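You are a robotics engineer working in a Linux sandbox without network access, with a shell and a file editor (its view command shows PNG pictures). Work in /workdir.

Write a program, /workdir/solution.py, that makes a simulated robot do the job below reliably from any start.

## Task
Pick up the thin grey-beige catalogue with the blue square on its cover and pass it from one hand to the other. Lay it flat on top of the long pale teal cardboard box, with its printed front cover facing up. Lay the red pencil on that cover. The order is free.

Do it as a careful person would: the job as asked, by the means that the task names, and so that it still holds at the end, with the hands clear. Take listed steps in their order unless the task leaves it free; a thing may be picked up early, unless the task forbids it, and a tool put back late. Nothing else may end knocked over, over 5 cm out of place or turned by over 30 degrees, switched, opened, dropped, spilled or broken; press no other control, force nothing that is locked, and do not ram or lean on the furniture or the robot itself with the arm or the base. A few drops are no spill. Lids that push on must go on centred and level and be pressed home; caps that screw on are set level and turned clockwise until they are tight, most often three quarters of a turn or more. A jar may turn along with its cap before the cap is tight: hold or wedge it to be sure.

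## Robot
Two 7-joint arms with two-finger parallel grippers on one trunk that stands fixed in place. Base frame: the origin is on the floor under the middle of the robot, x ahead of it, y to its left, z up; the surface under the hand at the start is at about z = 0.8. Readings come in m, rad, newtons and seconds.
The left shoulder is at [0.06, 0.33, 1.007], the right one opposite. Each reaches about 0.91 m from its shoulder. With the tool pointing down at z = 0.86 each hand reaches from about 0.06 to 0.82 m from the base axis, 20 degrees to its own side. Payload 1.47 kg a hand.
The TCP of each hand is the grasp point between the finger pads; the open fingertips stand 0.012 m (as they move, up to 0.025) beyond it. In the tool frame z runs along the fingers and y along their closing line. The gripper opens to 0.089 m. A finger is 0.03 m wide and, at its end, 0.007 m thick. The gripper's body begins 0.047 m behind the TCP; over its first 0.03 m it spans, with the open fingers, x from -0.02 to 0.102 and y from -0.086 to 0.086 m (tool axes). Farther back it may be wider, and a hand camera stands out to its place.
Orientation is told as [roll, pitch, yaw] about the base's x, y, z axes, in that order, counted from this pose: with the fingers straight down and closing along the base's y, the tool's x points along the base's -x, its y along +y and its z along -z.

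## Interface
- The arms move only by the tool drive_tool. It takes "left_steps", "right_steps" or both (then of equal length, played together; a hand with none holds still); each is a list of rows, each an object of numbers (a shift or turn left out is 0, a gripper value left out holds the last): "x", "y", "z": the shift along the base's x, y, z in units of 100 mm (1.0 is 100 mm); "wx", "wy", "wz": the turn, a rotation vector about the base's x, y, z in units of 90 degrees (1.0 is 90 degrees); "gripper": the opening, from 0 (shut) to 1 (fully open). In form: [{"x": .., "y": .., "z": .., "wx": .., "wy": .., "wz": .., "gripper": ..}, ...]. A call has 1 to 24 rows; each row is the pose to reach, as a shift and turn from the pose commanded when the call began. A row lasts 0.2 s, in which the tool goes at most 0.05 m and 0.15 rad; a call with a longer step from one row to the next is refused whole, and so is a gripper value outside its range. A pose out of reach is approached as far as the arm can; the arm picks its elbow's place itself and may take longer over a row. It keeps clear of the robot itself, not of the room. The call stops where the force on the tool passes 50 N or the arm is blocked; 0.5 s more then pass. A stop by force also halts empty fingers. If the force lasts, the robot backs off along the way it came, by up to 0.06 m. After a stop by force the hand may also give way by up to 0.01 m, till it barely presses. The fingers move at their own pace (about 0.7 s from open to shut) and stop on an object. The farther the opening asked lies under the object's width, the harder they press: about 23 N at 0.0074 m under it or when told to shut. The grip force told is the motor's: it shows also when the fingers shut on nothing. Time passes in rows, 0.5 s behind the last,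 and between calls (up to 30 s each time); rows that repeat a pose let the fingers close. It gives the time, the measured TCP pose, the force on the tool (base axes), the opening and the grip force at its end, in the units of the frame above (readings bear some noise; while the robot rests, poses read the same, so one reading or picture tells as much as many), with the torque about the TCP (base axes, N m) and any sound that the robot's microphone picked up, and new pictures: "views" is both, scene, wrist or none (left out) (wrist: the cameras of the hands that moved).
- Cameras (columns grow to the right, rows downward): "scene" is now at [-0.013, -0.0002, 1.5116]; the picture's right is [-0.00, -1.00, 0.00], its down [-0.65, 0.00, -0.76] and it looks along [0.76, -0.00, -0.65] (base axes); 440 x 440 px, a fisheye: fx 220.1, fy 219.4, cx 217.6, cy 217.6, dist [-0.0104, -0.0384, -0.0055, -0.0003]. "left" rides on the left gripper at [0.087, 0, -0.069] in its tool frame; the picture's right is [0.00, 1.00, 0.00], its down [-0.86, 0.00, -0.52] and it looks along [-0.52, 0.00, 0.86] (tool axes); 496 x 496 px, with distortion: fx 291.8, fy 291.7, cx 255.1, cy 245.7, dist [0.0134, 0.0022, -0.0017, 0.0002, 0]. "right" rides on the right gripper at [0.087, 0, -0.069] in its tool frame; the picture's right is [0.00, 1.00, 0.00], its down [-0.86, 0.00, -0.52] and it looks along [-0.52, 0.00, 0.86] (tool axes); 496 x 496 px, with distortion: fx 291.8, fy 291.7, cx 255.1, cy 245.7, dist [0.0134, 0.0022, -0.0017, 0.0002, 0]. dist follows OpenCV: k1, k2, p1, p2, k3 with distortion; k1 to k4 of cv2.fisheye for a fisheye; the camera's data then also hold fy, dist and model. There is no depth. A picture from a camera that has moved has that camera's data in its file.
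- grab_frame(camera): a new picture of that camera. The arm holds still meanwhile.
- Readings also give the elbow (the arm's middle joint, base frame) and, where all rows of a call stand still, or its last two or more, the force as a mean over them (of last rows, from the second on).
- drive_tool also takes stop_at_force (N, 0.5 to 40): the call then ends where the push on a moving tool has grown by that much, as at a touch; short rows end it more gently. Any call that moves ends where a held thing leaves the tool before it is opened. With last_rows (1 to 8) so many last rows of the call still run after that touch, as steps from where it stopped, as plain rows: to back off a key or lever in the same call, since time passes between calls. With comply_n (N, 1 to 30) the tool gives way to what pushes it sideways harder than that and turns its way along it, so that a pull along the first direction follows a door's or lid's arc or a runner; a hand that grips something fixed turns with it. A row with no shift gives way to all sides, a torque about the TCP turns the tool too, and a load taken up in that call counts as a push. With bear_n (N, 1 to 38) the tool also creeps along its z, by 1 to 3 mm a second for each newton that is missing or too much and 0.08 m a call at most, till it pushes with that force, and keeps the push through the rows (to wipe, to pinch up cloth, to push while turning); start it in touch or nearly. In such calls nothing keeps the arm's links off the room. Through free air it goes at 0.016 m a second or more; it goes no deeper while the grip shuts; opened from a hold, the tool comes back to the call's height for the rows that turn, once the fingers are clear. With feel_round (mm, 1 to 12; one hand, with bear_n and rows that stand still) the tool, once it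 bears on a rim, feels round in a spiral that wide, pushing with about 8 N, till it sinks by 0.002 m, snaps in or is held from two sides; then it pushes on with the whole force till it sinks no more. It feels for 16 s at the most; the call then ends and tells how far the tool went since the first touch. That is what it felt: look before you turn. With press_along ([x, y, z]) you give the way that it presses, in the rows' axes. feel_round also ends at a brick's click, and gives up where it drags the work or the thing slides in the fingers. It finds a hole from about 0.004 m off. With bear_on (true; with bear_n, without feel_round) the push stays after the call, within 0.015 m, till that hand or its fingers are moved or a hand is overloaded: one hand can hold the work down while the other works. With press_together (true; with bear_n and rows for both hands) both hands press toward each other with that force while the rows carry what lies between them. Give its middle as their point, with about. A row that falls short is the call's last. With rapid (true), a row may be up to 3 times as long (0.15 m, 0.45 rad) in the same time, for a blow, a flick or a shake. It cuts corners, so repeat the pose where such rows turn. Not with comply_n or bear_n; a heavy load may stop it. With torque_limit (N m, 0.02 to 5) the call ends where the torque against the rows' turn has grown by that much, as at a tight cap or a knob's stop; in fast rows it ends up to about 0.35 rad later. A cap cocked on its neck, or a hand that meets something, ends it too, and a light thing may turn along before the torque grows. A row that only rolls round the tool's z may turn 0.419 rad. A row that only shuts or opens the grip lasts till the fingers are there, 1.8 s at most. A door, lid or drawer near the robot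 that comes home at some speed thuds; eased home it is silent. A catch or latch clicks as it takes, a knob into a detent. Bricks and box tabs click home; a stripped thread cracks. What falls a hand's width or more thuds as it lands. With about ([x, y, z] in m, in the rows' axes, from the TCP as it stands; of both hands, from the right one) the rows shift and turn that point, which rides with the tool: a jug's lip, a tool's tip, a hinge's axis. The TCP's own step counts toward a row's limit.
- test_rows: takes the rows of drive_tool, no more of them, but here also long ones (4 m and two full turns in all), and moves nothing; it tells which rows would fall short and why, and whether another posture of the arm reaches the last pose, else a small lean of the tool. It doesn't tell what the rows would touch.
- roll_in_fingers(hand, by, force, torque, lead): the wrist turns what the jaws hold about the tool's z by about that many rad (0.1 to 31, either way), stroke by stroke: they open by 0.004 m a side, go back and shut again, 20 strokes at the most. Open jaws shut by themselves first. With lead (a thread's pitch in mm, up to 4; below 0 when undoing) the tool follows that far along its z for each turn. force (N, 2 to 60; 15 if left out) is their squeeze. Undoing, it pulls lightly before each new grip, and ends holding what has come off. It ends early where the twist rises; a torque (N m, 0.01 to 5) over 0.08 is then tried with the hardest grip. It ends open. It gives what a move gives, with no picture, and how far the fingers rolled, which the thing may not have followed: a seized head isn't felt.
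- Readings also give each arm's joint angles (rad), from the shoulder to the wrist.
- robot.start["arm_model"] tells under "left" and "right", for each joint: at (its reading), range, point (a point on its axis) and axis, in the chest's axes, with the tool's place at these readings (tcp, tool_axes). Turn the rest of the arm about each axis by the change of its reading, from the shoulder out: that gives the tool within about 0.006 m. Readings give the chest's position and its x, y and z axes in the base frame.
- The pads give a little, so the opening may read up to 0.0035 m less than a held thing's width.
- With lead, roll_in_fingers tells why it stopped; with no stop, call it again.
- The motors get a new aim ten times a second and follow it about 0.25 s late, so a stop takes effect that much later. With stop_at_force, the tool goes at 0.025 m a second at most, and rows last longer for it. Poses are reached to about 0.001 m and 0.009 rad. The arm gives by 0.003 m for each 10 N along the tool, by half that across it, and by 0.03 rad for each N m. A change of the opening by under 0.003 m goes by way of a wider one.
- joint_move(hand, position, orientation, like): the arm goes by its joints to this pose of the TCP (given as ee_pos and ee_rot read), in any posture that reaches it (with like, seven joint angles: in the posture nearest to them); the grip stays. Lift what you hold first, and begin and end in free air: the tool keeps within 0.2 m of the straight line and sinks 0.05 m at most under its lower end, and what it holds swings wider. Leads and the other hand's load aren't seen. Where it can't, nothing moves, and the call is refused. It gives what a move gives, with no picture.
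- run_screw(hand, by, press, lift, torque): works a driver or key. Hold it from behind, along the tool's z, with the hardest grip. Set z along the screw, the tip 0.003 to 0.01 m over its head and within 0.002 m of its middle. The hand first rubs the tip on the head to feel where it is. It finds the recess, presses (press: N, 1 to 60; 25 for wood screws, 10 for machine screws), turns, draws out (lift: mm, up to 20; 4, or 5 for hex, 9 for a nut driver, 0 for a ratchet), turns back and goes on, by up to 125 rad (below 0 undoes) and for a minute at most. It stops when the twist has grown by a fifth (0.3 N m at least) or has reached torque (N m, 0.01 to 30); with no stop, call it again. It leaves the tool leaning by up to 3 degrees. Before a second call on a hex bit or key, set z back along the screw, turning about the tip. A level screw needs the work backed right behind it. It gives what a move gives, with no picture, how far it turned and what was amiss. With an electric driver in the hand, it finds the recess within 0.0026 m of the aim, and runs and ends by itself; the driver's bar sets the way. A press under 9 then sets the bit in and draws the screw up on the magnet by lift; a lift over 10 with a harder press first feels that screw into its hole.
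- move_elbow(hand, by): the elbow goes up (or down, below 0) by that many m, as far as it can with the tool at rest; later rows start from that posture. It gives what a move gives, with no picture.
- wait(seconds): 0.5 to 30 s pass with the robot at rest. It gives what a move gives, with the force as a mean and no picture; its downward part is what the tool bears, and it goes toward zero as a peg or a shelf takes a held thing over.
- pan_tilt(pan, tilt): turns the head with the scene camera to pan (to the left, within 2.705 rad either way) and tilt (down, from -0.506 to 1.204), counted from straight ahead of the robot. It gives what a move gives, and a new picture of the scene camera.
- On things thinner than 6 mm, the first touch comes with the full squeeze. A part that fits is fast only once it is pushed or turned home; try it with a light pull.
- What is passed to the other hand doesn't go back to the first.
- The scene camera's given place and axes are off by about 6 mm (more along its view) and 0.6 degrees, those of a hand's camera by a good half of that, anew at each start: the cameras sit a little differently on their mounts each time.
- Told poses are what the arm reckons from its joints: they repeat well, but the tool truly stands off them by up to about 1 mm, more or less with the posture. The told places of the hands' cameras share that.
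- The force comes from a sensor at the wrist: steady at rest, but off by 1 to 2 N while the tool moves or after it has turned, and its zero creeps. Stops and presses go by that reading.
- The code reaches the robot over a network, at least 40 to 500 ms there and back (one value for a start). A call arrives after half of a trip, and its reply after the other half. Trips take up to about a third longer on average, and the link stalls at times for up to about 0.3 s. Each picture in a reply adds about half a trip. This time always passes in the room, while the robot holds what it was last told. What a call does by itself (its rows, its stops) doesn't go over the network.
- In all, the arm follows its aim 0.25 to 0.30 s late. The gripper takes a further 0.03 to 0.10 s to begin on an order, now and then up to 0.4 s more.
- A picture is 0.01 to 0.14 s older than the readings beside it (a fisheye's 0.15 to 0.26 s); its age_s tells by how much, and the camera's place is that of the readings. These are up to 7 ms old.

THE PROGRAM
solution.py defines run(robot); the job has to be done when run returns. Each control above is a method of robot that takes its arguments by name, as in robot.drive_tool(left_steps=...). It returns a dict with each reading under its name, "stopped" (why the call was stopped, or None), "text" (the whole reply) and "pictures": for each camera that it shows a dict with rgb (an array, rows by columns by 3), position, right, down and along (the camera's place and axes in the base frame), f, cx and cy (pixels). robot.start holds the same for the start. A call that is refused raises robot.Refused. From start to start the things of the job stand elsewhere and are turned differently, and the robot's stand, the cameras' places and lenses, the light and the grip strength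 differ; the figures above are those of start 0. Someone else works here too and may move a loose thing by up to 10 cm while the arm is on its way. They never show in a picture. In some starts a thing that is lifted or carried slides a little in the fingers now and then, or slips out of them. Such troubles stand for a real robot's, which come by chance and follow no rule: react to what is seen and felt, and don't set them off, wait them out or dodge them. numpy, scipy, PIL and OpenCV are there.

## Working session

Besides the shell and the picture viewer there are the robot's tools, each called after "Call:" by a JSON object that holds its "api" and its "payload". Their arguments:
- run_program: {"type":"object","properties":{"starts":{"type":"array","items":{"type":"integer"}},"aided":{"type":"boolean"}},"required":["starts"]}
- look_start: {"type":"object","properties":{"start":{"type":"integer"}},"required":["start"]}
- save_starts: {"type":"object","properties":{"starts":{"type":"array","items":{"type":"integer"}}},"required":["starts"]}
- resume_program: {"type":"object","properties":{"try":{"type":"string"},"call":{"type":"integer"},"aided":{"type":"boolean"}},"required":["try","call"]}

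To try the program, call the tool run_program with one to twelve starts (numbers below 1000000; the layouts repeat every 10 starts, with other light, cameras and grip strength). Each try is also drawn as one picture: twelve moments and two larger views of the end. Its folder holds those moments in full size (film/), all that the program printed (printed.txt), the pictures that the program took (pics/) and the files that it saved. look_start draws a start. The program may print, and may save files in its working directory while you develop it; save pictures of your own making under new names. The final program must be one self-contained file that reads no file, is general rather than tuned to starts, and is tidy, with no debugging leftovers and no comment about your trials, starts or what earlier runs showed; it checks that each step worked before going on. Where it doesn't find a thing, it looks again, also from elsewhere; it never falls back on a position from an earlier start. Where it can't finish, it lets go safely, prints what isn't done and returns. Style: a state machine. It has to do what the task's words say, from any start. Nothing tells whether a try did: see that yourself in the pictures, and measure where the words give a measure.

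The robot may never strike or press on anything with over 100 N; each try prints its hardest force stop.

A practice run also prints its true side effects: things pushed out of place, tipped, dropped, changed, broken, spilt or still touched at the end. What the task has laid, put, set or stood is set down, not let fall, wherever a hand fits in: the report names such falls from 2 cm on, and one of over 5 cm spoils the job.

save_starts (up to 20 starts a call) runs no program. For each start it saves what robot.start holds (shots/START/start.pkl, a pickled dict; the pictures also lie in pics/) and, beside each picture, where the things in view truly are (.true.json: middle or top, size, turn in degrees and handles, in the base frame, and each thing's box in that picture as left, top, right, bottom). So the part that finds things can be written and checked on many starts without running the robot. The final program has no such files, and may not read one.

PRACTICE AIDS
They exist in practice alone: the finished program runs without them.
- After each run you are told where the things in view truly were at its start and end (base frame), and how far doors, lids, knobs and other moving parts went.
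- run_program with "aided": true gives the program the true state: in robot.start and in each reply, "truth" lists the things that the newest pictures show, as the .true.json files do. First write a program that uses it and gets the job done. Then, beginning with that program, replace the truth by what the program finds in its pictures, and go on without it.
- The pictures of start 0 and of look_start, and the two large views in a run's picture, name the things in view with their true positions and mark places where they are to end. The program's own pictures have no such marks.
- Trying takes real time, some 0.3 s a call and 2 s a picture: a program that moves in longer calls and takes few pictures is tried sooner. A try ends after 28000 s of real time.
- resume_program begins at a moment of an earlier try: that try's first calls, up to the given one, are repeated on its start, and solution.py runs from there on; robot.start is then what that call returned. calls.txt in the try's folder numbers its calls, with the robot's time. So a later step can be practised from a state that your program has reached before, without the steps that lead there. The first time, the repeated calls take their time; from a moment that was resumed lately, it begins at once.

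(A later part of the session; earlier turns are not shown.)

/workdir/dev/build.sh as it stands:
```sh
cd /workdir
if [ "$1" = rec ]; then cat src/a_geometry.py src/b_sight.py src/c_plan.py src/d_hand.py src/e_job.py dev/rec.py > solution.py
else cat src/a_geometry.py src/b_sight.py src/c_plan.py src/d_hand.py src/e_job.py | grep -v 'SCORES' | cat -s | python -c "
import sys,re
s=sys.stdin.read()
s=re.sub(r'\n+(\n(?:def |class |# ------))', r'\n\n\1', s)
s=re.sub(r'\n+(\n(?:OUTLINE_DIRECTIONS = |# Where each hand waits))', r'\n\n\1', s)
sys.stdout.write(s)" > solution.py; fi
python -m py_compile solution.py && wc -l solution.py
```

View /workdir/runs/025_start10949/film.png

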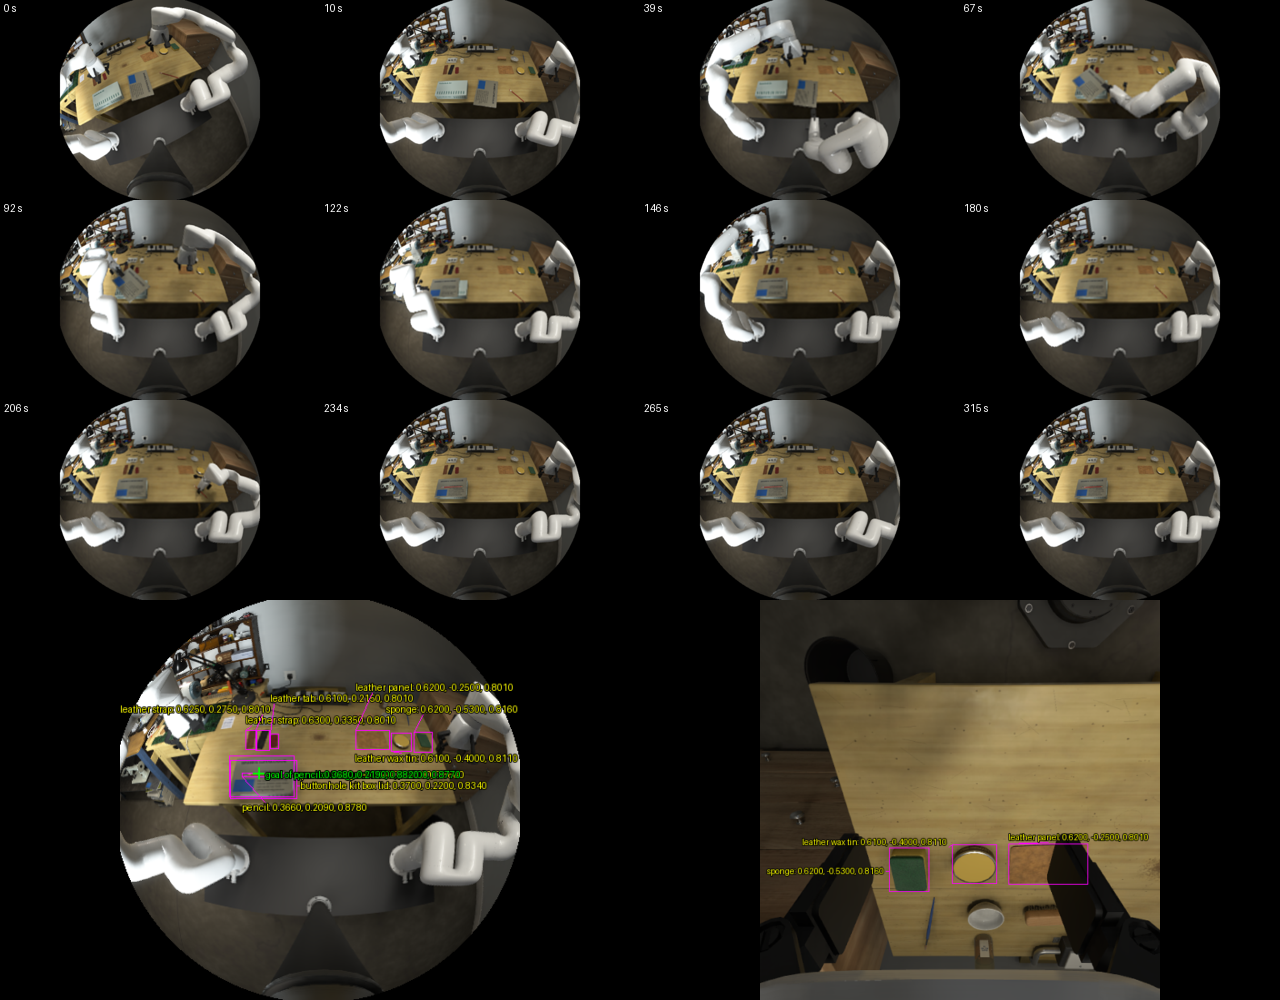

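```bash
cd /workdir && python - <<'EOF'
import glob, cv2, numpy as np
ims=[]
for n in ['094_right','097_right','122_right','124_right','151_left','155_right','174_right','176_right']:
    im=cv2.imread(f'runs/025_start10949/pics/{n}.png')
    im=cv2.resize(im,(372,372),interpolation=cv2.INTER_AREA)
    cv2.putText(im,n,(5,22),0,0.7,(0,255,255),2)
    ims.append(im)
cv2.imwrite('pics/m_10949.png',np.vstack([np.hstack(ims[:4]),np.hstack(ims[4:])]))
EOF
cp solution.py dev/solution_22of22.py; cat dev/ev.sh dev/scan.py
```

```text
# ev.sh RUN from to : compact log
sed -n "${2:-1},${3:-999}p" $(ls -d /workdir/runs/$1* | head -1)/log.txt | grep -v ' PIC ' | sed 's/ q\[[^]]*\]//; s/, / /g; s/^ *//' | cut -c1-${4:-170}
import sys,glob,re,collections,numpy as np
C=collections.Counter(); S=collections.defaultdict(list)
for d in sorted(sum([glob.glob('/workdir/runs/'+p) for p in sys.argv[1:]],[])):
    try: L=open(d+'/log.txt').read().split('\n')
    except Exception: continue
    name=d.split('/')[-1]; where='?'; notes=[]; cam={}
    for l in L:
        m=re.match(r'\s+#\d+ t\d+ (\w+) ([LR]) ',l)
        if m: where=m.group(1); hand=m.group(2)
        m=re.match(r'\s+#\d+ (\w+) PIC (\w+) uid (\d+)',l)
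        if m: cam[m.group(3)]=(m.group(1),m.group(2))
        m=re.match(r'\s+#  SEE (\w+) uid (\d+) (NONE)? score ([\d.-]+)',l)
        if m:
            k=(m.group(1),)+cam.get(m.group(2),('?','?'))
            if m.group(3): notes.append('NONE %s %s %s %s'%(*k,m.group(4)))
            else: S[k].append(float(m.group(4)))
        if 'TEXT' in l:
            t=re.sub(r'[\d.]+','',l.split('TEXT')[1])[:60]; C[(where,hand,t)]+=1
            if 'heard' in l: notes.append(where+l.split('TEXT')[1])
        if 'STOP' in l: C[(where,hand,re.sub(r'[\d.]+','',l.split('STOP')[1])[20:70])]+=1
        if 'TEST' in l: C[(l.split()[1],'TEST')]+=1
        if 'LOW ELBOW' in l: C[(where,'LOW')]+=1
        if l and not l.startswith('   #') and not l.startswith('Done'): notes.append(l[:110])
        m=re.search(r'F\[([^]]*)\]',l)
        if m and np.linalg.norm(eval(m.group(1)))>16: notes.append('F %s %s'%(where,m.group(1)))
    if notes: print(name,notes)
for k,v in sorted(C.items()): print(v,*k)
print('; '.join('%s/%s/%s %d %.2f-%.2f'%(k[0],k[1],k[2][0],len(v),min(v),max(v)) for k,v in sorted(S.items())))
```

View /workdir/pics/m_10949.png

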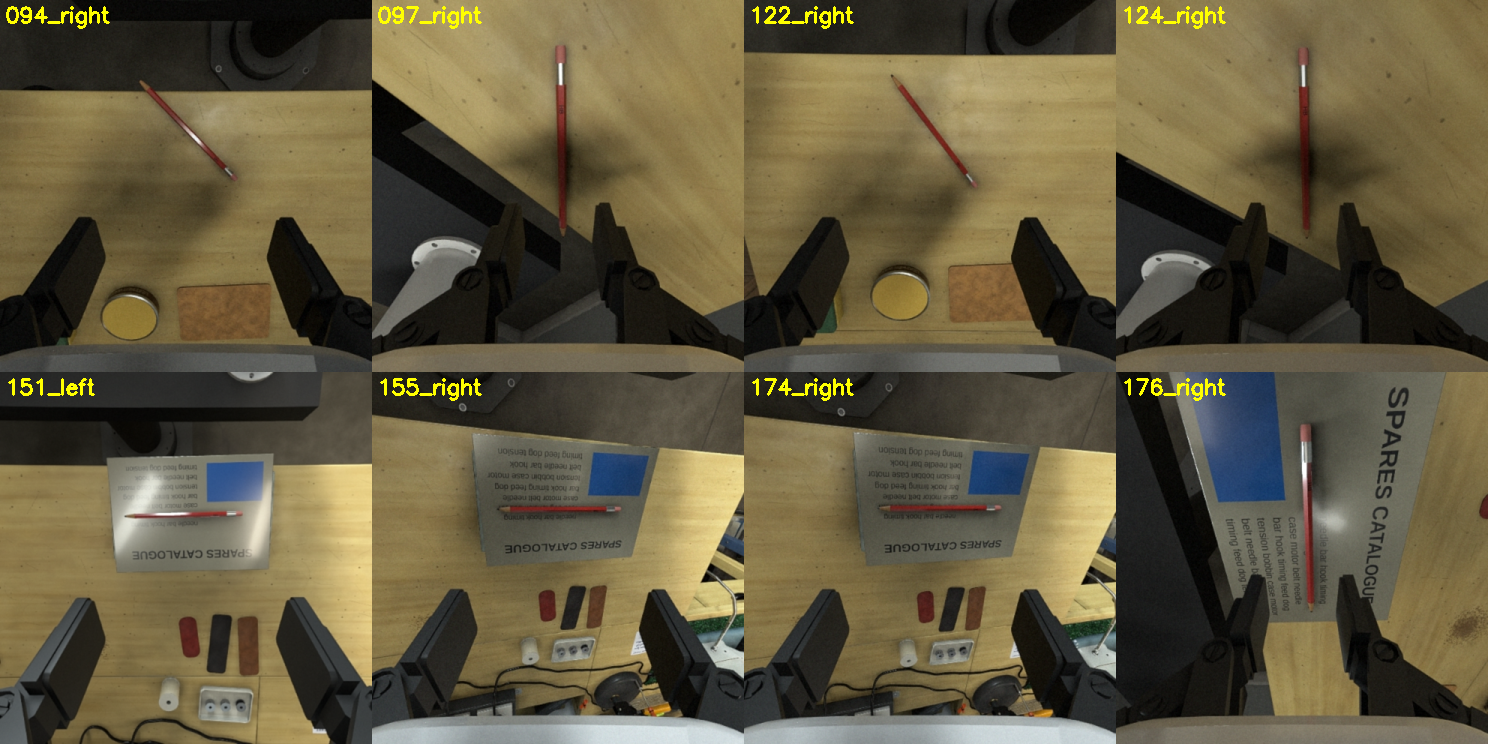

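```bash
cd /workdir && bash dev/build.sh rec
```

```text
1068 solution.py
```

Call:
{"api": "run_program", "payload": {"starts": [10949,5494,9838,654328], "aided": true}}

```text
start 10949: the program ran to its end; ended at 235 s after 118 calls; force stops 0; side effects: none; picture: runs/026_start10949/film.png
truly, at the start (base frame, m): spares catalogue middle [0.36, -0.054, 0.805], turned 171.0 degrees; buttonhole kit box lid middle [0.37, 0.22, 0.834], turned -90.0 degrees; pencil middle [0.33, -0.304, 0.804], turned -135.0 degrees; leather tab middle [0.61, 0.215, 0.801], turned -83.0 degrees; leather strap middle [0.625, 0.275, 0.801], turned -95.0 degrees; leather strap middle [0.63, 0.335, 0.801], turned -86.0 degrees; heavy thread spool middle [0.72, 0.175, 0.822], turned -90.0 degrees; leather panel middle [0.62, -0.25, 0.801], turned -87.0 degrees; leather wax tin middle [0.61, -0.4, 0.811], turned -90.0 degrees; empty bobbin middle [0.76, 0.258, 0.809], turned -90.0 degrees; empty bobbin middle [0.76, 0.29, 0.809], turned -90.0 degrees; bobbin tray middle [0.76, 0.29, 0.806], turned -94.0 degrees; full bobbin middle [0.76, 0.322, 0.809], turned -90.0 degrees; sponge middle [0.62, -0.53, 0.816]
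truly, at the end (base frame, m): spares catalogue middle [0.367, 0.212, 0.868], turned -90.0 degrees; buttonhole kit box lid middle [0.37, 0.22, 0.834], turned -90.0 degrees; pencil middle [0.362, 0.214, 0.878], turned 91.0 degrees; leather wax tin middle [0.61, -0.4, 0.811], turned -90.0 degrees; leather strap middle [0.63, 0.335, 0.801], turned -86.0 degrees; sponge middle [0.62, -0.53, 0.816]; leather strap middle [0.625, 0.275, 0.801], turned -95.0 degrees; leather tab middle [0.61, 0.215, 0.801], turned -83.0 degrees; leather panel middle [0.62, -0.25, 0.801], turned -87.0 degrees
truly, parts that move: knee lever turns from 0 (shut) to 12 (open) degrees: -0 at the start, -0 to -0 on the way, -0 at the end
pick_pencil: the right hand has no good hold of the pencil | DONE cpu 16

start 5494: the program ran to its end; ended at 200 s after 95 calls; force stops 0; side effects: none; picture: runs/026_start5494/film.png
truly, at the start (base frame, m): spares catalogue middle [0.317, -0.095, 0.805], turned 23.0 degrees; buttonhole kit box lid middle [0.32, 0.22, 0.834], turned -90.0 degrees; pencil middle [0.419, -0.388, 0.804], turned 64.0 degrees; leather wax tin middle [0.56, -0.4, 0.811], turned -90.0 degrees; leather panel middle [0.57, -0.25, 0.801], turned -87.0 degrees; sponge middle [0.57, -0.53, 0.816]; dip dish middle [0.72, -0.37, 0.815], turned -90.0 degrees; leather tab middle [0.56, 0.215, 0.801], turned -83.0 degrees; nail brush middle [0.72, -0.23, 0.817], turned -85.0 degrees; heavy thread spool middle [0.67, 0.175, 0.822], turned -90.0 degrees; leather strap middle [0.575, 0.275, 0.801], turned -95.0 degrees
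truly, at the end (base frame, m): spares catalogue middle [0.319, 0.214, 0.868], turned 90.0 degrees; buttonhole kit box lid middle [0.32, 0.22, 0.834], turned -90.0 degrees; pencil middle [0.312, 0.134, 0.877], turned 90.0 degrees; leather wax tin middle [0.56, -0.4, 0.811], turned -90.0 degrees; leather strap middle [0.58, 0.335, 0.801], turned -86.0 degrees; sponge middle [0.57, -0.53, 0.816]; leather strap middle [0.575, 0.275, 0.801], turned -95.0 degrees; leather tab middle [0.56, 0.215, 0.801], turned -83.0 degrees; leather panel middle [0.57, -0.25, 0.801], turned -87.0 degrees
truly, parts that move: knee lever turns from 0 (shut) to 12 (open) degrees: -0 at the start, -0 to -0 on the way, -0 at the end
DONE cpu 20

start 9838: the program ran to its end; ended at 233 s after 107 calls; force stops 0; side effects: none; picture: runs/026_start9838/film.png
truly, at the start (base frame, m): spares catalogue middle [0.305, -0.092, 0.805], turned 109.0 degrees; buttonhole kit box lid middle [0.32, 0.22, 0.834], turned -90.0 degrees; pencil middle [0.364, -0.281, 0.804], turned -175.0 degrees; leather tab middle [0.56, 0.215, 0.801], turned -83.0 degrees; leather panel middle [0.57, -0.25, 0.801], turned -87.0 degrees; leather wax tin middle [0.56, -0.4, 0.811], turned -90.0 degrees; leather strap middle [0.575, 0.275, 0.801], turned -95.0 degrees; heavy thread spool middle [0.67, 0.175, 0.822], turned -90.0 degrees; leather strap middle [0.58, 0.335, 0.801], turned -86.0 degrees; sponge middle [0.57, -0.53, 0.816]; nail brush middle [0.72, -0.23, 0.817], turned -85.0 degrees
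truly, at the end (base frame, m): spares catalogue middle [0.322, 0.218, 0.868], turned 90.0 degrees; buttonhole kit box lid middle [0.32, 0.22, 0.834], turned -90.0 degrees; pencil middle [0.321, 0.224, 0.878], turned 90.0 degrees; leather wax tin middle [0.56, -0.4, 0.811], turned -90.0 degrees; leather strap middle [0.58, 0.335, 0.801], turned -86.0 degrees; sponge middle [0.57, -0.53, 0.816]; leather strap middle [0.575, 0.275, 0.801], turned -95.0 degrees; leather tab middle [0.56, 0.215, 0.801], turned -83.0 degrees; leather panel middle [0.57, -0.25, 0.801], turned -87.0 degrees
truly, parts that move: knee lever turns from 0 (shut) to 12 (open) degrees: -0 at the start, -0 to -0 on the way, -0 at the end
DONE cpu 14

start 654328: the program ran to its end; ended at 470 s after 263 calls; force stops 0; side effects: catalogue is still touched; picture: runs/026_start654328/film.png
truly, at the start (base frame, m): spares catalogue middle [0.305, -0.092, 0.805], turned 109.0 degrees; buttonhole kit box lid middle [0.32, 0.22, 0.834], turned -90.0 degrees; pencil middle [0.364, -0.281, 0.804], turned -175.0 degrees; leather tab middle [0.56, 0.215, 0.801], turned -83.0 degrees; leather panel middle [0.57, -0.25, 0.801], turned -87.0 degrees; leather strap middle [0.575, 0.275, 0.801], turned -95.0 degrees; heavy thread spool middle [0.67, 0.175, 0.822], turned -90.0 degrees; leather wax tin middle [0.56, -0.4, 0.811], turned -90.0 degrees; leather strap middle [0.58, 0.335, 0.801], turned -86.0 degrees; empty bobbin middle [0.71, 0.258, 0.809], turned -90.0 degrees; nail brush middle [0.72, -0.23, 0.817], turned -85.0 degrees; empty bobbin middle [0.71, 0.29, 0.809], turned -90.0 degrees; bobbin tray middle [0.71, 0.29, 0.806], turned -94.0 degrees; sponge middle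 [0.57, -0.53, 0.816]; dip dish middle [0.72, -0.37, 0.815], turned -90.0 degrees
truly, at the end (base frame, m): spares catalogue middle [0.121, -0.099, 0.745], turned 102.0 degrees; buttonhole kit box lid middle [0.32, 0.22, 0.834], turned -90.0 degrees; pencil middle [0.364, -0.281, 0.804], turned -175.0 degrees; leather wax tin middle [0.56, -0.4, 0.811], turned -90.0 degrees; leather strap middle [0.58, 0.335, 0.801], turned -86.0 degrees; sponge middle [0.57, -0.53, 0.816]; leather strap middle [0.575, 0.275, 0.801], turned -95.0 degrees; leather tab middle [0.56, 0.215, 0.801], turned -83.0 degrees; leather panel middle [0.57, -0.25, 0.801], turned -87.0 degrees
locate: the catalogue is not where it was | locate: the catalogue is not where it was | locate: the catalogue is not where it was | locate: the catalogue is not where it was | locate: the catalogue is not where it was | Not done: pass the catalogue, lay it on the box, lay the pencil on it cpu 83
```

```bash
cd /workdir && bash dev/ev.sh 026_start654328 1 150 190 | sed -n 8,110p
```

```text
#  SEE find_catalogue uid 6  score 1.09 err [1. 4.] 0.7 top 0.811
#8 t17 prepare L p[0.379 0.216 1.107] r[-0.0 0.36 -0.0] F[-0.2 -0.2 -0.1] T[0.02 -0.04 0.0] w0.0888 g0 
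#  SEE find_box uid 7  score 1.07 err [ 0. -4.] 0.0 top 0.863
#  SEE find_table uid 7  score 0.42 err -6
#10 t20 prepare L p[0.38 0.419 1.099] r[0.0 0.0 1.05] F[-0.1 -0.7 -0.1] T[0.11 -0.01 -0.06] w0.0888 g0 
#11 t22 prepare R p[0.4 -0.149 1.05] r[-0.0 0.0 -0.0] F[0.2 0.1 0.4] T[-0.02 0.02 0.0] w0.0888 g0 
#12 t27 prepare R p[0.2 -0.1 0.949] r[-1.57 0.0 1.66] F[0.3 -0.1 -0.2] T[-0.14 -0.03 0.01] w0.0308 g0 
#13 t30 pick L p[0.357 -0.021 1.06] r[-0.3 0.33 -0.16] F[-0.4 -0.2 0.0] T[0.04 -0.05 0.0] w0.0888 g0 
#  SEE find_catalogue uid 8  score 1.14 err [2. 4.] 0.6 top 0.811
#  SEE find_table uid 8  score 0.32 err -3
#15 t36 slide L p[0.38 0.419 1.1] r[0.0 0.0 1.04] F[0.0 0.0 -0.2] T[0.02 0.03 -0.05] w0.0888 g0 
#16 t36 slide R p[0.2 -0.1 0.95] r[-1.57 -0.0 1.66] F[0.2 0.0 -0.1] T[-0.16 -0.03 -0.01] w0.0308 g0 
#17 t41 slide R p[0.4 -0.15 1.051] r[0.0 -0.0 -0.0] F[-0.2 0.2 0.4] T[-0.02 -0.02 -0.01] w0.0308 g0 
#18 t42 slide R p[0.358 -0.092 1.056] r[-0.0 0.36 -0.0] F[0.1 -0.2 0.6] T[0.07 -0.04 0.02] w0.0888 g0 
#  SEE find_catalogue uid 9  score 1.12 err [4. 3.] 0.4 top 0.811
#20 t45 slide R p[0.3 -0.09 0.865] r[-0.0 0.01 -0.0] F[-0.3 -0.5 -0.5] T[0.05 -0.03 0.01] w0.0000 g22 
#21 t47 slide R p[0.302 -0.089 0.835] r[0.0 0.0 -0.0] F[-0.4 -0.5 1.0] T[0.01 0.0 0.0] w0.0000 g23 STOP in row 8 (right hand): the force on the tool changed by as much as was a
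#22 t50 slide R p[0.263 -0.076 0.835] r[0.01 -0.0 -0.0] F[4.7 -2.0 9.3] T[0.0 -0.05 0.03] w0.0000 g22 
#22 TRUE catalogue [0.27 -0.08 0.805] 105 t0
#23 t51 slide R p[0.26 -0.078 0.945] r[0.0 0.0 -0.0] F[0.0 -0.5 0.4] T[0.07 0.01 0.0] w0.0000 g23 
#24 t53 slide R p[0.401 -0.15 1.051] r[0.0 0.01 0.0] F[-0.1 0.0 0.0] T[-0.01 -0.02 -0.01] w0.0308 g0 
#25 t57 slide R p[0.2 -0.1 0.951] r[-1.58 0.0 1.66] F[0.3 -0.6 -0.3] T[-0.16 -0.05 0.07] w0.0308 g0 
#26 t61 pick L p[0.324 -0.009 1.061] r[-0.3 0.33 -0.16] F[-0.2 -0.3 0.0] T[0.03 -0.03 0.01] w0.0888 g0 
#  SEE find_catalogue uid 10  score 1.13 err [1. 4.] -0.4 top 0.811
#  SEE find_table uid 10  score 0.23 err -2
#29 t63 pick R p[0.141 -0.114 0.899] r[-1.51 0.01 1.83] F[0.3 -0.2 0.4] T[-0.17 0.03 0.03] w0.0308 g0 
#30 t64 pick R p[0.142 -0.114 0.848] r[-1.5 0.01 1.83] F[0.4 -0.1 0.0] T[-0.17 -0.02 0.03] w0.0308 g0 
#31 t66 pick R p[0.142 -0.113 0.808] r[-1.5 0.01 1.83] F[-0.2 0.1 0.0] T[-0.01 0.0 -0.02] w0.0308 g0 
#  SEE find_catalogue uid 11  score 1.13 err [1. 4.] -0.4 top 0.811
#33 t70 pick R p[0.194 -0.099 0.809] r[-1.5 0.01 1.83] F[0.1 -0.2 -0.2] T[0.01 -0.03 0.04] w0.0308 g0 
#  SEE find_catalogue uid 12  score 1.10 err [1. 4.] -0.4 top 0.811
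#35 t72 pick R p[0.193 -0.099 0.81] r[-1.52 0.0 1.83] F[0.3 0.2 1.8] T[0.26 -0.62 -0.01] w0.0112 g28 
#35 TRUE catalogue [0.271 -0.08 0.808] 105 t1
#36 t73 pick R p[0.193 -0.099 0.81] r[-1.52 0.0 1.83] F[0.5 0.1 2.0] T[0.27 -0.64 0.0] w0.0112 g28 
#37 t77 pick L p[0.38 0.419 1.1] r[0.01 0.0 1.04] F[-0.1 -0.3 -0.3] T[0.05 -0.01 -0.04] w0.0888 g0 
#38 t78 pick R p[0.194 -0.099 0.848] r[-1.57 0.01 1.83] F[0.0 0.1 -3.5] T[-0.06 0.2 -0.02] w0.0108 g28 
#38 TRUE catalogue [0.271 -0.08 0.848] 105 t0
#39 t80 carry R p[0.193 -0.1 0.955] r[-1.57 0.01 1.83] F[0.0 0.0 -3.9] T[-0.05 0.17 0.0] w0.0108 g27 
#39 TRUE catalogue [0.272 -0.078 0.955] 106 t0
#40 t81 carry R p[0.193 -0.1 0.955] r[-1.57 0.01 1.83] F[0.3 -0.3 -3.8] T[-0.05 0.17 0.05] w0.0108 g28 
#42 t84 carry R p[0.288 0.169 0.956] r[-1.58 0.01 1.99] F[-0.2 -0.1 -3.7] T[-0.11 0.19 0.01] w0.0108 g28 
#42 TRUE catalogue [0.363 0.209 0.956] 118 t0
#43 t85 carry R p[0.288 0.169 0.956] r[-1.58 0.01 1.99] F[0.2 -0.2 -3.7] T[-0.11 0.18 0.02] w0.0108 g28 
#44 t88 hand_over L p[0.412 0.225 1.166] r[-0.14 0.36 -0.08] F[-0.1 0.0 0.1] T[-0.01 -0.04 0.01] w0.0888 g0 
#  SEE find_catalogue uid 13  score 1.08 err [1. 3.] 0.1 top 0.960
#46 t91 hand_over L p[0.38 0.419 1.1] r[0.0 0.0 1.04] F[-0.1 -0.2 0.0] T[0.04 0.0 -0.05] w0.0888 g0 
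hand_over: the left hand cannot reach the catalogue
#47 t93 regroup L p[0.38 0.42 1.1] r[0.0 0.0 1.04] F[0.0 -0.2 -0.2] T[0.05 0.01 -0.05] w0.0888 g0 
#48 t94 regroup L p[0.38 0.42 1.1] r[0.0 0.0 1.05] F[0.1 -0.3 -0.1] T[0.05 0.0 -0.05] w0.0888 g0 
#49 t94 regroup R p[0.288 0.169 0.956] r[-1.58 0.01 1.99] F[0.1 -0.2 -3.4] T[-0.13 0.23 0.03] w0.0108 g28 
#50 t98 regroup R p[0.194 -0.099 0.955] r[-1.51 0.0 1.83] F[0.3 0.4 -3.5] T[-0.08 0.22 -0.03] w0.0108 g28 
#50 TRUE catalogue [0.274 -0.072 0.949] 109 t4
#51 t103 regroup R p[0.194 -0.099 0.837] r[-1.51 0.01 1.83] F[-0.2 -0.3 -3.3] T[-0.08 0.25 0.03] w0.0108 g28 
#51 TRUE catalogue [0.274 -0.071 0.832] 109 t4
#52 t105 regroup R p[0.194 -0.099 0.813] r[-1.52 0.0 1.82] F[-0.1 0.1 -1.9] T[-0.17 0.04 0.02] w0.0108 g28 STOP in row 6 (right hand): the force on the tool changed by as much as was a
#52 TRUE catalogue [0.275 -0.071 0.809] 109 t3
#53 t106 regroup R p[0.194 -0.099 0.813] r[-1.52 0.0 1.82] F[-0.4 0.0 -0.5] T[-0.03 -0.22 -0.01] w0.0108 g28 
#54 t107 regroup R p[0.194 -0.099 0.812] r[-1.51 0.0 1.83] F[0.0 0.3 -1.5] T[-0.04 0.0 -0.04] w0.0228 g1 
#54 TRUE catalogue [0.274 -0.071 0.806] 109 t0
#55 t109 regroup R p[0.135 -0.115 0.816] r[-1.51 0.0 1.83] F[0.1 -0.1 -1.5] T[-0.04 0.02 0.02] w0.0228 g1 
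#55 TRUE catalogue [0.215 -0.085 0.808] 110 t2
#56 t110 regroup R p[0.136 -0.115 0.915] r[-1.5 0.01 1.83] F[-0.3 -0.4 -1.3] T[-0.05 0.04 -0.04] w0.0228 g0 
#56 TRUE catalogue [0.217 -0.083 0.858] 111 t39
#57 t111 regroup R p[0.2 -0.1 0.95] r[-1.56 0.0 1.66] F[-0.4 0.1 -0.7] T[-0.01 0.02 0.02] w0.0228 g0 
#57 TRUE catalogue [0.269 -0.075 0.875] 113 t58
#58 t115 regroup R p[0.4 -0.149 1.05] r[0.01 -0.0 0.0] F[0.0 0.3 0.3] T[0.1 0.01 -0.01] w0.0224 g0 
#58 TRUE catalogue [0.204 -0.108 0.795] 118 t22
#59 t118 regroup R p[0.33 -0.419 1.08] r[0.01 -0.0 -0.0] F[-0.5 0.1 0.4] T[0.14 -0.06 0.0] w0.0884 g0 
#  SEE find_catalogue uid 14  score 1.10 err [ 3. -7.] 0.2 top 0.811
#  SEE find_pencil uid 15  score 0.43 err [-6. -8.] 0.0 top 0.808
#62 t125 locate L p[0.264 -0.102 1.056] r[0.0 0.37 0.0] F[0.1 -0.2 0.3] T[0.02 0.0 0.0] w0.0888 g0 
#62 TRUE catalogue [0.2 -0.108 0.794] 117 t22
#  SEE find_catalogue uid 16 NONE score 0.77 
#64 t127 locate L p[0.301 -0.067 1.05] r[-0.17 0.5 -0.1] F[0.0 0.0 0.0] T[0.01 -0.02 0.01] w0.0888 g0 
#  SEE find_catalogue uid 17 NONE score 0.75 
#66 t130 locate L p[0.235 -0.059 1.074] r[-0.17 0.24 -0.09] F[0.1 -0.1 0.0] T[0.01 0.02 0.0] w0.0888 g0 
#66 TRUE catalogue [0.198 -0.108 0.793] 117 t21
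#  SEE find_catalogue uid 18  score 0.79 err [-1.  6.] 2.9 top 0.811
#68 t134 prepare L p[0.373 0.22 1.108] r[0.0 0.37 -0.0] F[0.0 0.1 -0.1] T[-0.04 0.01 0.02] w0.0888 g0 
#68 TRUE catalogue [0.196 -0.108 0.793] 117 t21
#  SEE find_box uid 19  score 1.07 err [ 0. -4.] 0.0 top 0.863
#  SEE find_table uid 19  score 0.40 err -6
#70 t137 prepare L p[0.38 0.42 1.1] r[-0.0 0.0 1.05] F[0.1 -0.2 0.0] T[0.04 0.01 -0.05] w0.0888 g0 
#70 TRUE catalogue [0.194 -0.108 0.792] 117 t21
#71 t140 prepare R p[0.399 -0.15 1.05] r[0.02 -0.0 -0.0] F[-0.4 -0.1 0.5] T[0.17 -0.03 0.0] w0.0884 g0 
#72 t144 prepare R p[0.2 -0.101 0.95] r[-1.56 0.0 1.67] F[-0.2 -0.1 0.2] T[0.0 0.03 0.02] w0.0308 g0 
#72 TRUE catalogue [0.19 -0.107 0.791] 116 t20
#73 t148 pick L p[0.25 -0.042 1.06] r[-0.3 0.34 -0.16] F[-0.1 0.3 -0.2] T[-0.03 0.0 0.04] w0.0888 g0 
#73 TRUE catalogue [0.187 -0.107 0.79] 116 t20
#  SEE find_catalogue uid 20 NONE score 0.75 
#75 t150 pick L p[0.287 -0.006 1.059] r[-0.47 0.43 -0.27] F[-0.2 -0.4 -0.3] T[0.02 0.01 0.01] w0.0888 g0 
#  SEE find_catalogue uid 21 NONE score 0.77 
#77 t153 pick L p[0.22 0.006 1.082] r[-0.42 0.2 -0.2] F[0.1 0.0 -0.2] T[-0.01 0.03 0.02] w0.0888 g0 
#77 TRUE catalogue [0.185 -0.107 0.79] 116 t20
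#  SEE find_catalogue uid 22  score 0.80 err [4. 6.] 0.8 top 0.811
#  SEE find_table uid 22  score 0.23 err 0
#80 t157 pick R p[0.052 -0.14 0.897] r[-1.49 0.0 1.84] F[-0.1 0.1 0.2] T[-0.02 0.02 -0.02] w0.0308 g0 
#81 t158 pick R p[0.051 -0.14 0.848] r[-1.49 0.0 1.84] F[-0.2 0.2 0.0] T[0.0 0.0 -0.05] w0.0308 g0 
#82 t160 pick R p[0.052 -0.14 0.808] r[-1.49 0.0 1.84] F[0.1 0.0 0.2] T[-0.01 0.03 0.01] w0.0308 g0 
#82 TRUE catalogue [0.183 -0.106 0.789] 115 t20
#  SEE find_catalogue uid 23  score 0.84 err [5. 7.] 0.3 top 0.811
#84 t164 pick R p[0.111 -0.124 0.808] r[-1.49 0.0 1.84] F[0.1 -0.1 0.1] T[-0.01 0.02 0.02] w0.0308 g0 
#  SEE find_catalogue uid 24  score 0.83 err [5. 8.] -0.2 top 0.811
```

View /workdir/runs/026_start654328/film.png

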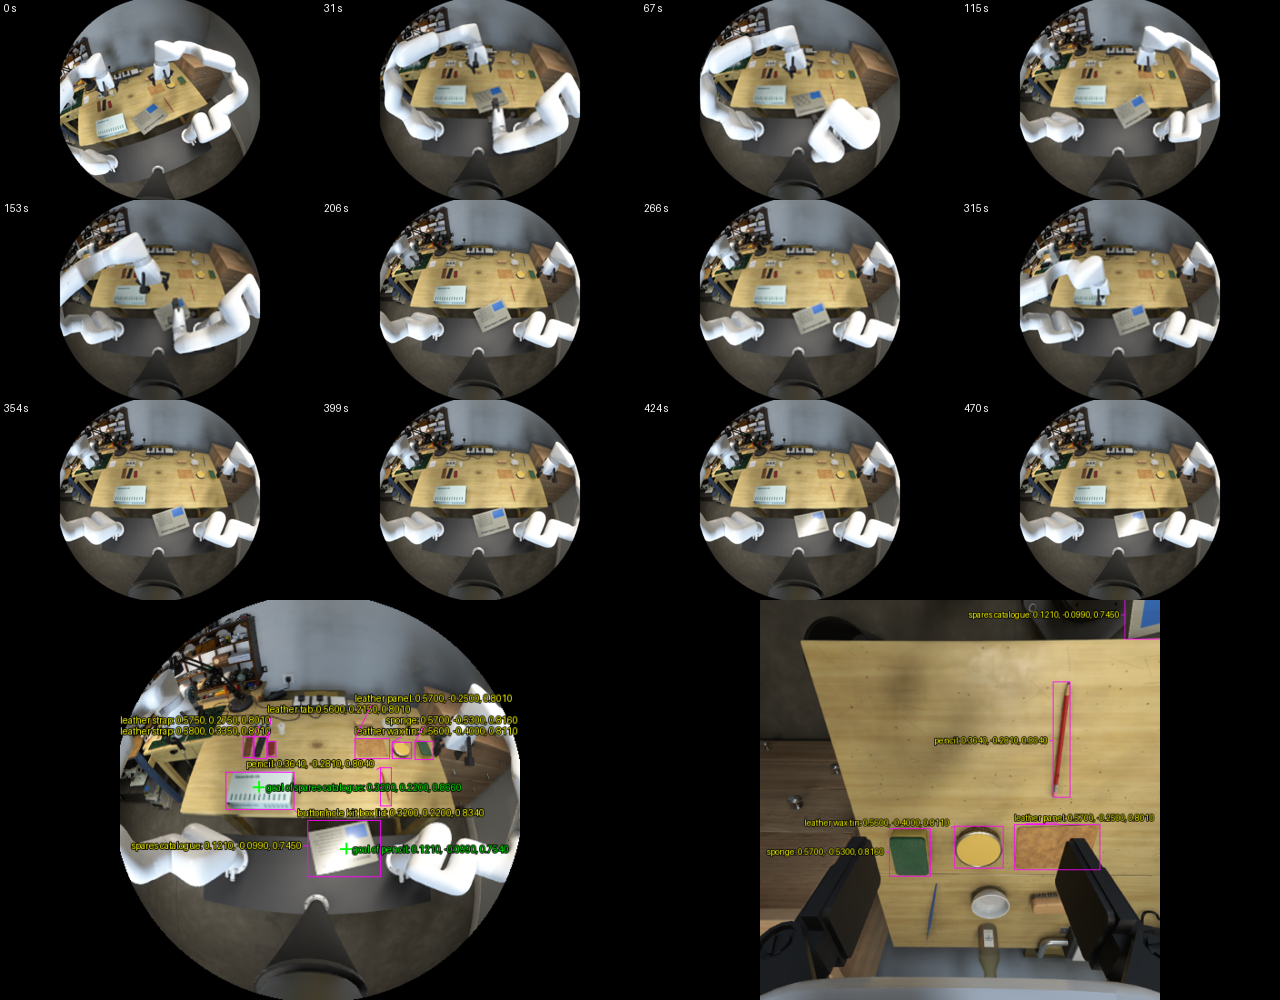

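```bash
cd /workdir && for r in 026_start10949 026_start5494; do echo == $r; n=$(grep -n 'pick_pencil' runs/$r/log.txt | head -1 | cut -d: -f1); bash dev/ev.sh $r $n 999 170 | grep -v -E 'regroup|locate|centre|find_catalogue'; done; echo; for r in runs/017_* runs/018_* runs/026_*; do grep -h 'lay_pencil R' $r/log.txt | head -2 | tail -1 | sed 's/.* w/w/' | tr '\n' ' '; done
```

```text
== 026_start10949
#  SEE find_pencil uid 15  score 0.38 err [ -3. -43.] -3.5 top 0.882
#  SEE find_pencil uid 15  score 0.40 err [19.  9.] 0.4 top 0.808
#73 t154 pick_pencil R p[0.359 -0.323 0.999] r[0.0 0.27 0.0] F[0.4 -0.8 -1.1] T[0.04 0.1 0.02] w0.0888 g0 
#  SEE find_pencil uid 16  score 0.56 err [-3.  0.] -1.8 top 0.808
#75 t159 pick_pencil R p[0.332 -0.301 0.905] r[-0.0 0.01 -2.38] F[-0.2 -0.9 -1.5] T[0.03 0.03 0.12] w0.0405 g0 
#  SEE find_pencil uid 17  score 0.70 err [-9. -1.] -0.7 top 0.808
#77 t161 pick_pencil R p[0.336 -0.296 0.844] r[-0.0 0.01 -2.38] F[-0.3 -1.1 -1.1] T[0.05 0.02 0.12] w0.0405 g0 
#77 TRUE pencil [0.372 -0.374 0.804] -166 t54
#78 t164 pick_pencil R p[0.336 -0.296 0.825] r[0.0 0.01 -2.38] F[-0.1 0.3 0.6] T[-0.03 0.02 0.0] w0.0399 g0 STOP in row 9 (right hand): the force on the tool changed by a
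#79 t165 pick_pencil R p[0.336 -0.296 0.825] r[-0.0 0.01 -2.38] F[0.0 0.1 0.4] T[-0.01 0.02 -0.01] w0.0405 g0 
#80 t166 pick_pencil R p[0.336 -0.296 0.825] r[-0.0 0.01 -2.38] F[0.1 -0.1 0.1] T[0.02 0.01 0.01] w0.0000 g20 
#81 t167 pick_pencil R p[0.336 -0.296 0.825] r[-0.0 0.01 -2.38] F[0.0 -0.1 -0.1] T[0.01 0.0 0.01] w0.0000 g20 
pick_pencil: the right hand has no good hold of the pencil
#  SEE find_pencil uid 19  score 0.43 err [-9.  8.] -0.1 top 0.808
#  SEE track_box uid 21  score 0.00 err [ 2. -2.] 0.1 top 0.863
#  SEE find_pencil uid 22  score 0.41 err [ 25. -44.] -1.0 top 0.882
#  SEE find_pencil uid 22  score 0.43 err [-1.  8.] -1.1 top 0.808
#98 t197 pick_pencil R p[0.411 -0.382 0.999] r[0.0 0.26 -0.0] F[0.2 0.5 0.2] T[-0.04 -0.03 -0.06] w0.0888 g0 
#  SEE find_pencil uid 23  score 0.67 err [1. 3.] -0.5 top 0.808
#100 t200 pick_pencil R p[0.372 -0.378 0.905] r[0.0 -0.0 0.23] F[0.3 0.5 0.5] T[-0.03 -0.01 -0.09] w0.0405 g0 
#  SEE find_pencil uid 24  score 0.66 err [-3.  4.] -0.3 top 0.808
#102 t202 pick_pencil R p[0.375 -0.378 0.844] r[0.0 0.0 0.23] F[0.2 0.6 0.5] T[-0.04 -0.02 -0.09] w0.0405 g0 
#103 t204 pick_pencil R p[0.376 -0.378 0.824] r[0.0 -0.0 0.23] F[-0.2 -0.2 0.5] T[0.05 0.01 0.0] w0.0405 g0 STOP in row 9 (right hand): the force on the tool changed by a
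#104 t205 pick_pencil R p[0.376 -0.378 0.824] r[0.0 -0.0 0.23] F[0.0 -0.3 0.2] T[0.04 0.01 0.0] w0.0405 g0 
#105 t207 pick_pencil R p[0.376 -0.378 0.825] r[0.0 -0.0 0.23] F[-0.4 -0.1 2.5] T[0.04 0.0 0.0] w0.0063 g26 
#105 TRUE pencil [0.373 -0.378 0.804] -166 t40
#106 t208 pick_pencil R p[0.376 -0.378 0.825] r[0.0 -0.0 0.23] F[-0.3 0.0 2.5] T[0.03 0.0 -0.01] w0.0063 g27 
#107 t210 lay_pencil R p[0.376 -0.378 0.929] r[0.0 -0.0 0.23] F[0.1 0.0 0.0] T[0.0 0.02 0.0] w0.0063 g26 
#107 TRUE pencil [0.373 -0.378 0.908] -166 t40
#108 t211 lay_pencil R p[0.376 -0.378 0.928] r[0.0 -0.0 0.23] F[0.2 -0.2 0.0] T[0.03 0.03 0.0] w0.0063 g27 
#109 t216 lay_pencil R p[0.365 0.212 0.929] r[-0.0 0.01 -1.56] F[-0.2 -0.9 -0.2] T[0.09 0.01 0.08] w0.0063 g27 
#109 TRUE pencil [0.364 0.214 0.907] 90 t40
#110 t217 lay_pencil R p[0.365 0.212 0.91] r[0.0 0.0 -1.56] F[-0.3 -0.7 -0.3] T[0.07 0.0 0.07] w0.0063 g27 
#110 TRUE pencil [0.363 0.214 0.889] 91 t40
#111 t218 lay_pencil R p[0.365 0.212 0.91] r[0.0 -0.0 -1.56] F[-0.4 -0.8 -0.4] T[0.08 -0.01 0.08] w0.0063 g26 
#112 t221 lay_pencil R p[0.365 0.212 0.9] r[0.0 -0.0 -1.56] F[0.1 -0.1 1.0] T[-0.01 0.02 0.0] w0.0063 g26 STOP in row 8 (right hand): the force on the tool changed by as 
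#112 TRUE pencil [0.363 0.214 0.878] 91 t40
#113 t222 lay_pencil R p[0.365 0.212 0.9] r[0.0 0.0 -1.56] F[-0.2 0.4 0.5] T[0.01 -0.01 0.01] w0.0267 g0 
#113 TRUE pencil [0.362 0.214 0.878] 91 t72
#114 t223 lay_pencil R p[0.364 0.212 0.999] r[0.0 -0.0 -1.56] F[0.2 0.2 -0.1] T[0.0 0.03 0.0] w0.0267 g0 
#115 t227 lay_pencil R p[0.33 -0.421 1.079] r[0.0 0.0 -0.01] F[0.1 0.3 0.6] T[-0.02 0.0 -0.07] w0.0888 g0 
#116 t230 inspect L p[0.422 0.212 1.119] r[-0.0 0.36 -0.0] F[-0.1 -0.2 -0.3] T[0.02 -0.01 -0.01] w0.0888 g0 
#  SEE track_box uid 25  score 0.00 err [ 2. -2.] 0.1 top 0.863
#  SEE find_pencil uid 25  score 0.66 err [21. -0.] -1.7 top 0.882
#118 t235 inspect L p[0.38 0.42 1.1] r[0.0 -0.0 1.05] F[-0.1 -0.4 -0.1] T[0.05 0.01 0.0] w0.0888 g0 
Done: the catalogue was passed and lies on the box with the pencil on its cover.
== 026_start5494
#  SEE find_pencil uid 15  score 0.40 err [22. 57.] 0.1 top 0.882
#  SEE find_pencil uid 15  score 0.42 err [ 6. -7.] 0.1 top 0.808
#75 t161 pick_pencil R p[0.464 -0.386 0.999] r[-0.0 0.26 -0.01] F[-0.1 0.1 0.0] T[-0.01 -0.01 -0.01] w0.0887 g0 
#  SEE find_pencil uid 16  score 0.70 err [-1.  2.] 0.6 top 0.808
#77 t166 pick_pencil R p[0.416 -0.389 0.905] r[-0.01 -0.0 -2.01] F[0.5 0.4 0.4] T[-0.06 0.06 -0.01] w0.0405 g0 
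#  SEE find_pencil uid 17  score 0.70 err [-6. -4.] -0.6 top 0.808
#79 t167 pick_pencil R p[0.419 -0.395 0.845] r[-0.01 -0.0 -2.01] F[0.5 0.4 0.6] T[-0.06 0.06 -0.02] w0.0405 g0 
#79 TRUE pencil [0.391 -0.442 0.804] 64 t0
#80 t170 pick_pencil R p[0.419 -0.396 0.824] r[-0.01 -0.0 -2.01] F[-0.6 0.0 0.9] T[0.01 -0.04 0.0] w0.0400 g0 STOP in row 9 (right hand): the force on the tool changed by
#80 TRUE pencil [0.38 -0.464 0.804] 64 t0
#81 t170 pick_pencil R p[0.42 -0.395 0.824] r[-0.01 -0.0 -2.01] F[-0.2 0.0 0.2] T[0.0 -0.04 0.0] w0.0405 g0 
#82 t172 pick_pencil R p[0.42 -0.395 0.825] r[-0.01 -0.0 -2.01] F[0.6 0.3 1.7] T[0.01 -0.05 -0.02] w0.0073 g28 
#82 TRUE pencil [0.384 -0.467 0.804] 63 t14
#83 t172 pick_pencil R p[0.42 -0.395 0.825] r[-0.01 -0.0 -2.01] F[0.6 0.6 1.8] T[-0.01 -0.05 -0.02] w0.0073 g28 
#84 t174 lay_pencil R p[0.419 -0.396 0.929] r[-0.01 -0.0 -2.01] F[-0.1 0.1 0.1] T[-0.01 -0.01 0.0] w0.0073 g28 
#84 TRUE pencil [0.383 -0.467 0.908] 63 t14
#85 t175 lay_pencil R p[0.419 -0.395 0.929] r[-0.01 -0.0 -2.01] F[-0.1 0.1 -0.1] T[-0.01 -0.02 -0.01] w0.0073 g28 
#86 t180 lay_pencil R p[0.314 0.214 0.929] r[0.0 0.0 -1.56] F[-0.3 -0.4 -0.2] T[0.06 -0.05 0.0] w0.0073 g28 
#86 TRUE pencil [0.313 0.134 0.908] 89 t14
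#87 t181 lay_pencil R p[0.314 0.214 0.91] r[0.0 0.0 -1.56] F[-0.1 0.2 -0.3] T[-0.02 0.0 0.0] w0.0073 g28 
#87 TRUE pencil [0.313 0.134 0.889] 90 t14
#88 t182 lay_pencil R p[0.314 0.214 0.91] r[0.0 0.0 -1.56] F[-0.2 0.0 -0.3] T[0.0 -0.02 0.0] w0.0073 g28 
#89 t184 lay_pencil R p[0.314 0.214 0.899] r[0.0 0.0 -1.56] F[-0.1 0.1 0.5] T[-0.02 0.0 0.0] w0.0073 g28 STOP in row 8 (right hand): the force on the tool changed by as m
#89 TRUE pencil [0.313 0.134 0.878] 90 t14
#90 t185 lay_pencil R p[0.314 0.214 0.899] r[0.0 0.0 -1.56] F[-0.2 0.3 0.2] T[-0.04 -0.04 0.0] w0.0260 g0 
#90 TRUE pencil [0.312 0.134 0.877] 90 t9
#91 t187 lay_pencil R p[0.314 0.214 0.999] r[0.0 0.0 -1.56] F[0.2 0.1 -0.1] T[0.0 0.03 0.0] w0.0260 g0 
#92 t192 lay_pencil R p[0.33 -0.42 1.08] r[-0.0 -0.0 0.01] F[-0.1 0.3 -0.8] T[-0.04 0.01 0.01] w0.0887 g0 
#93 t195 inspect L p[0.37 0.213 1.117] r[-0.01 0.37 0.0] F[0.1 0.5 0.2] T[-0.08 0.0 0.02] w0.0887 g0 
#  SEE track_box uid 18  score 0.02 err [ 0. -4.] 0.1 top 0.863
#  SEE find_pencil uid 18  score 0.50 err [13.  3.] -1.2 top 0.882
#95 t200 inspect L p[0.38 0.42 1.099] r[-0.01 0.01 1.05] F[0.1 -0.1 -0.3] T[-0.01 0.02 0.01] w0.0887 g0 
Done: the catalogue was passed and lies on the box with the pencil on its cover.

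w0.0072 g28  w0.0068 g28  w0.0073 g25  w0.0072 g28  w0.0075 g28  w0.0076 g28  w0.0076 g25  w0.0067 g28  w0.0077 g28  w0.0077 g21  w0.0072 g28  w0.0072 g28  w0.0072 g28  w0.0073 g28  w0.0076 g23  w0.0072 g28  w0.0076 g29  w0.0072 g28  w0.0063 g27  w0.0073 g28  w0.0076 g28  
```

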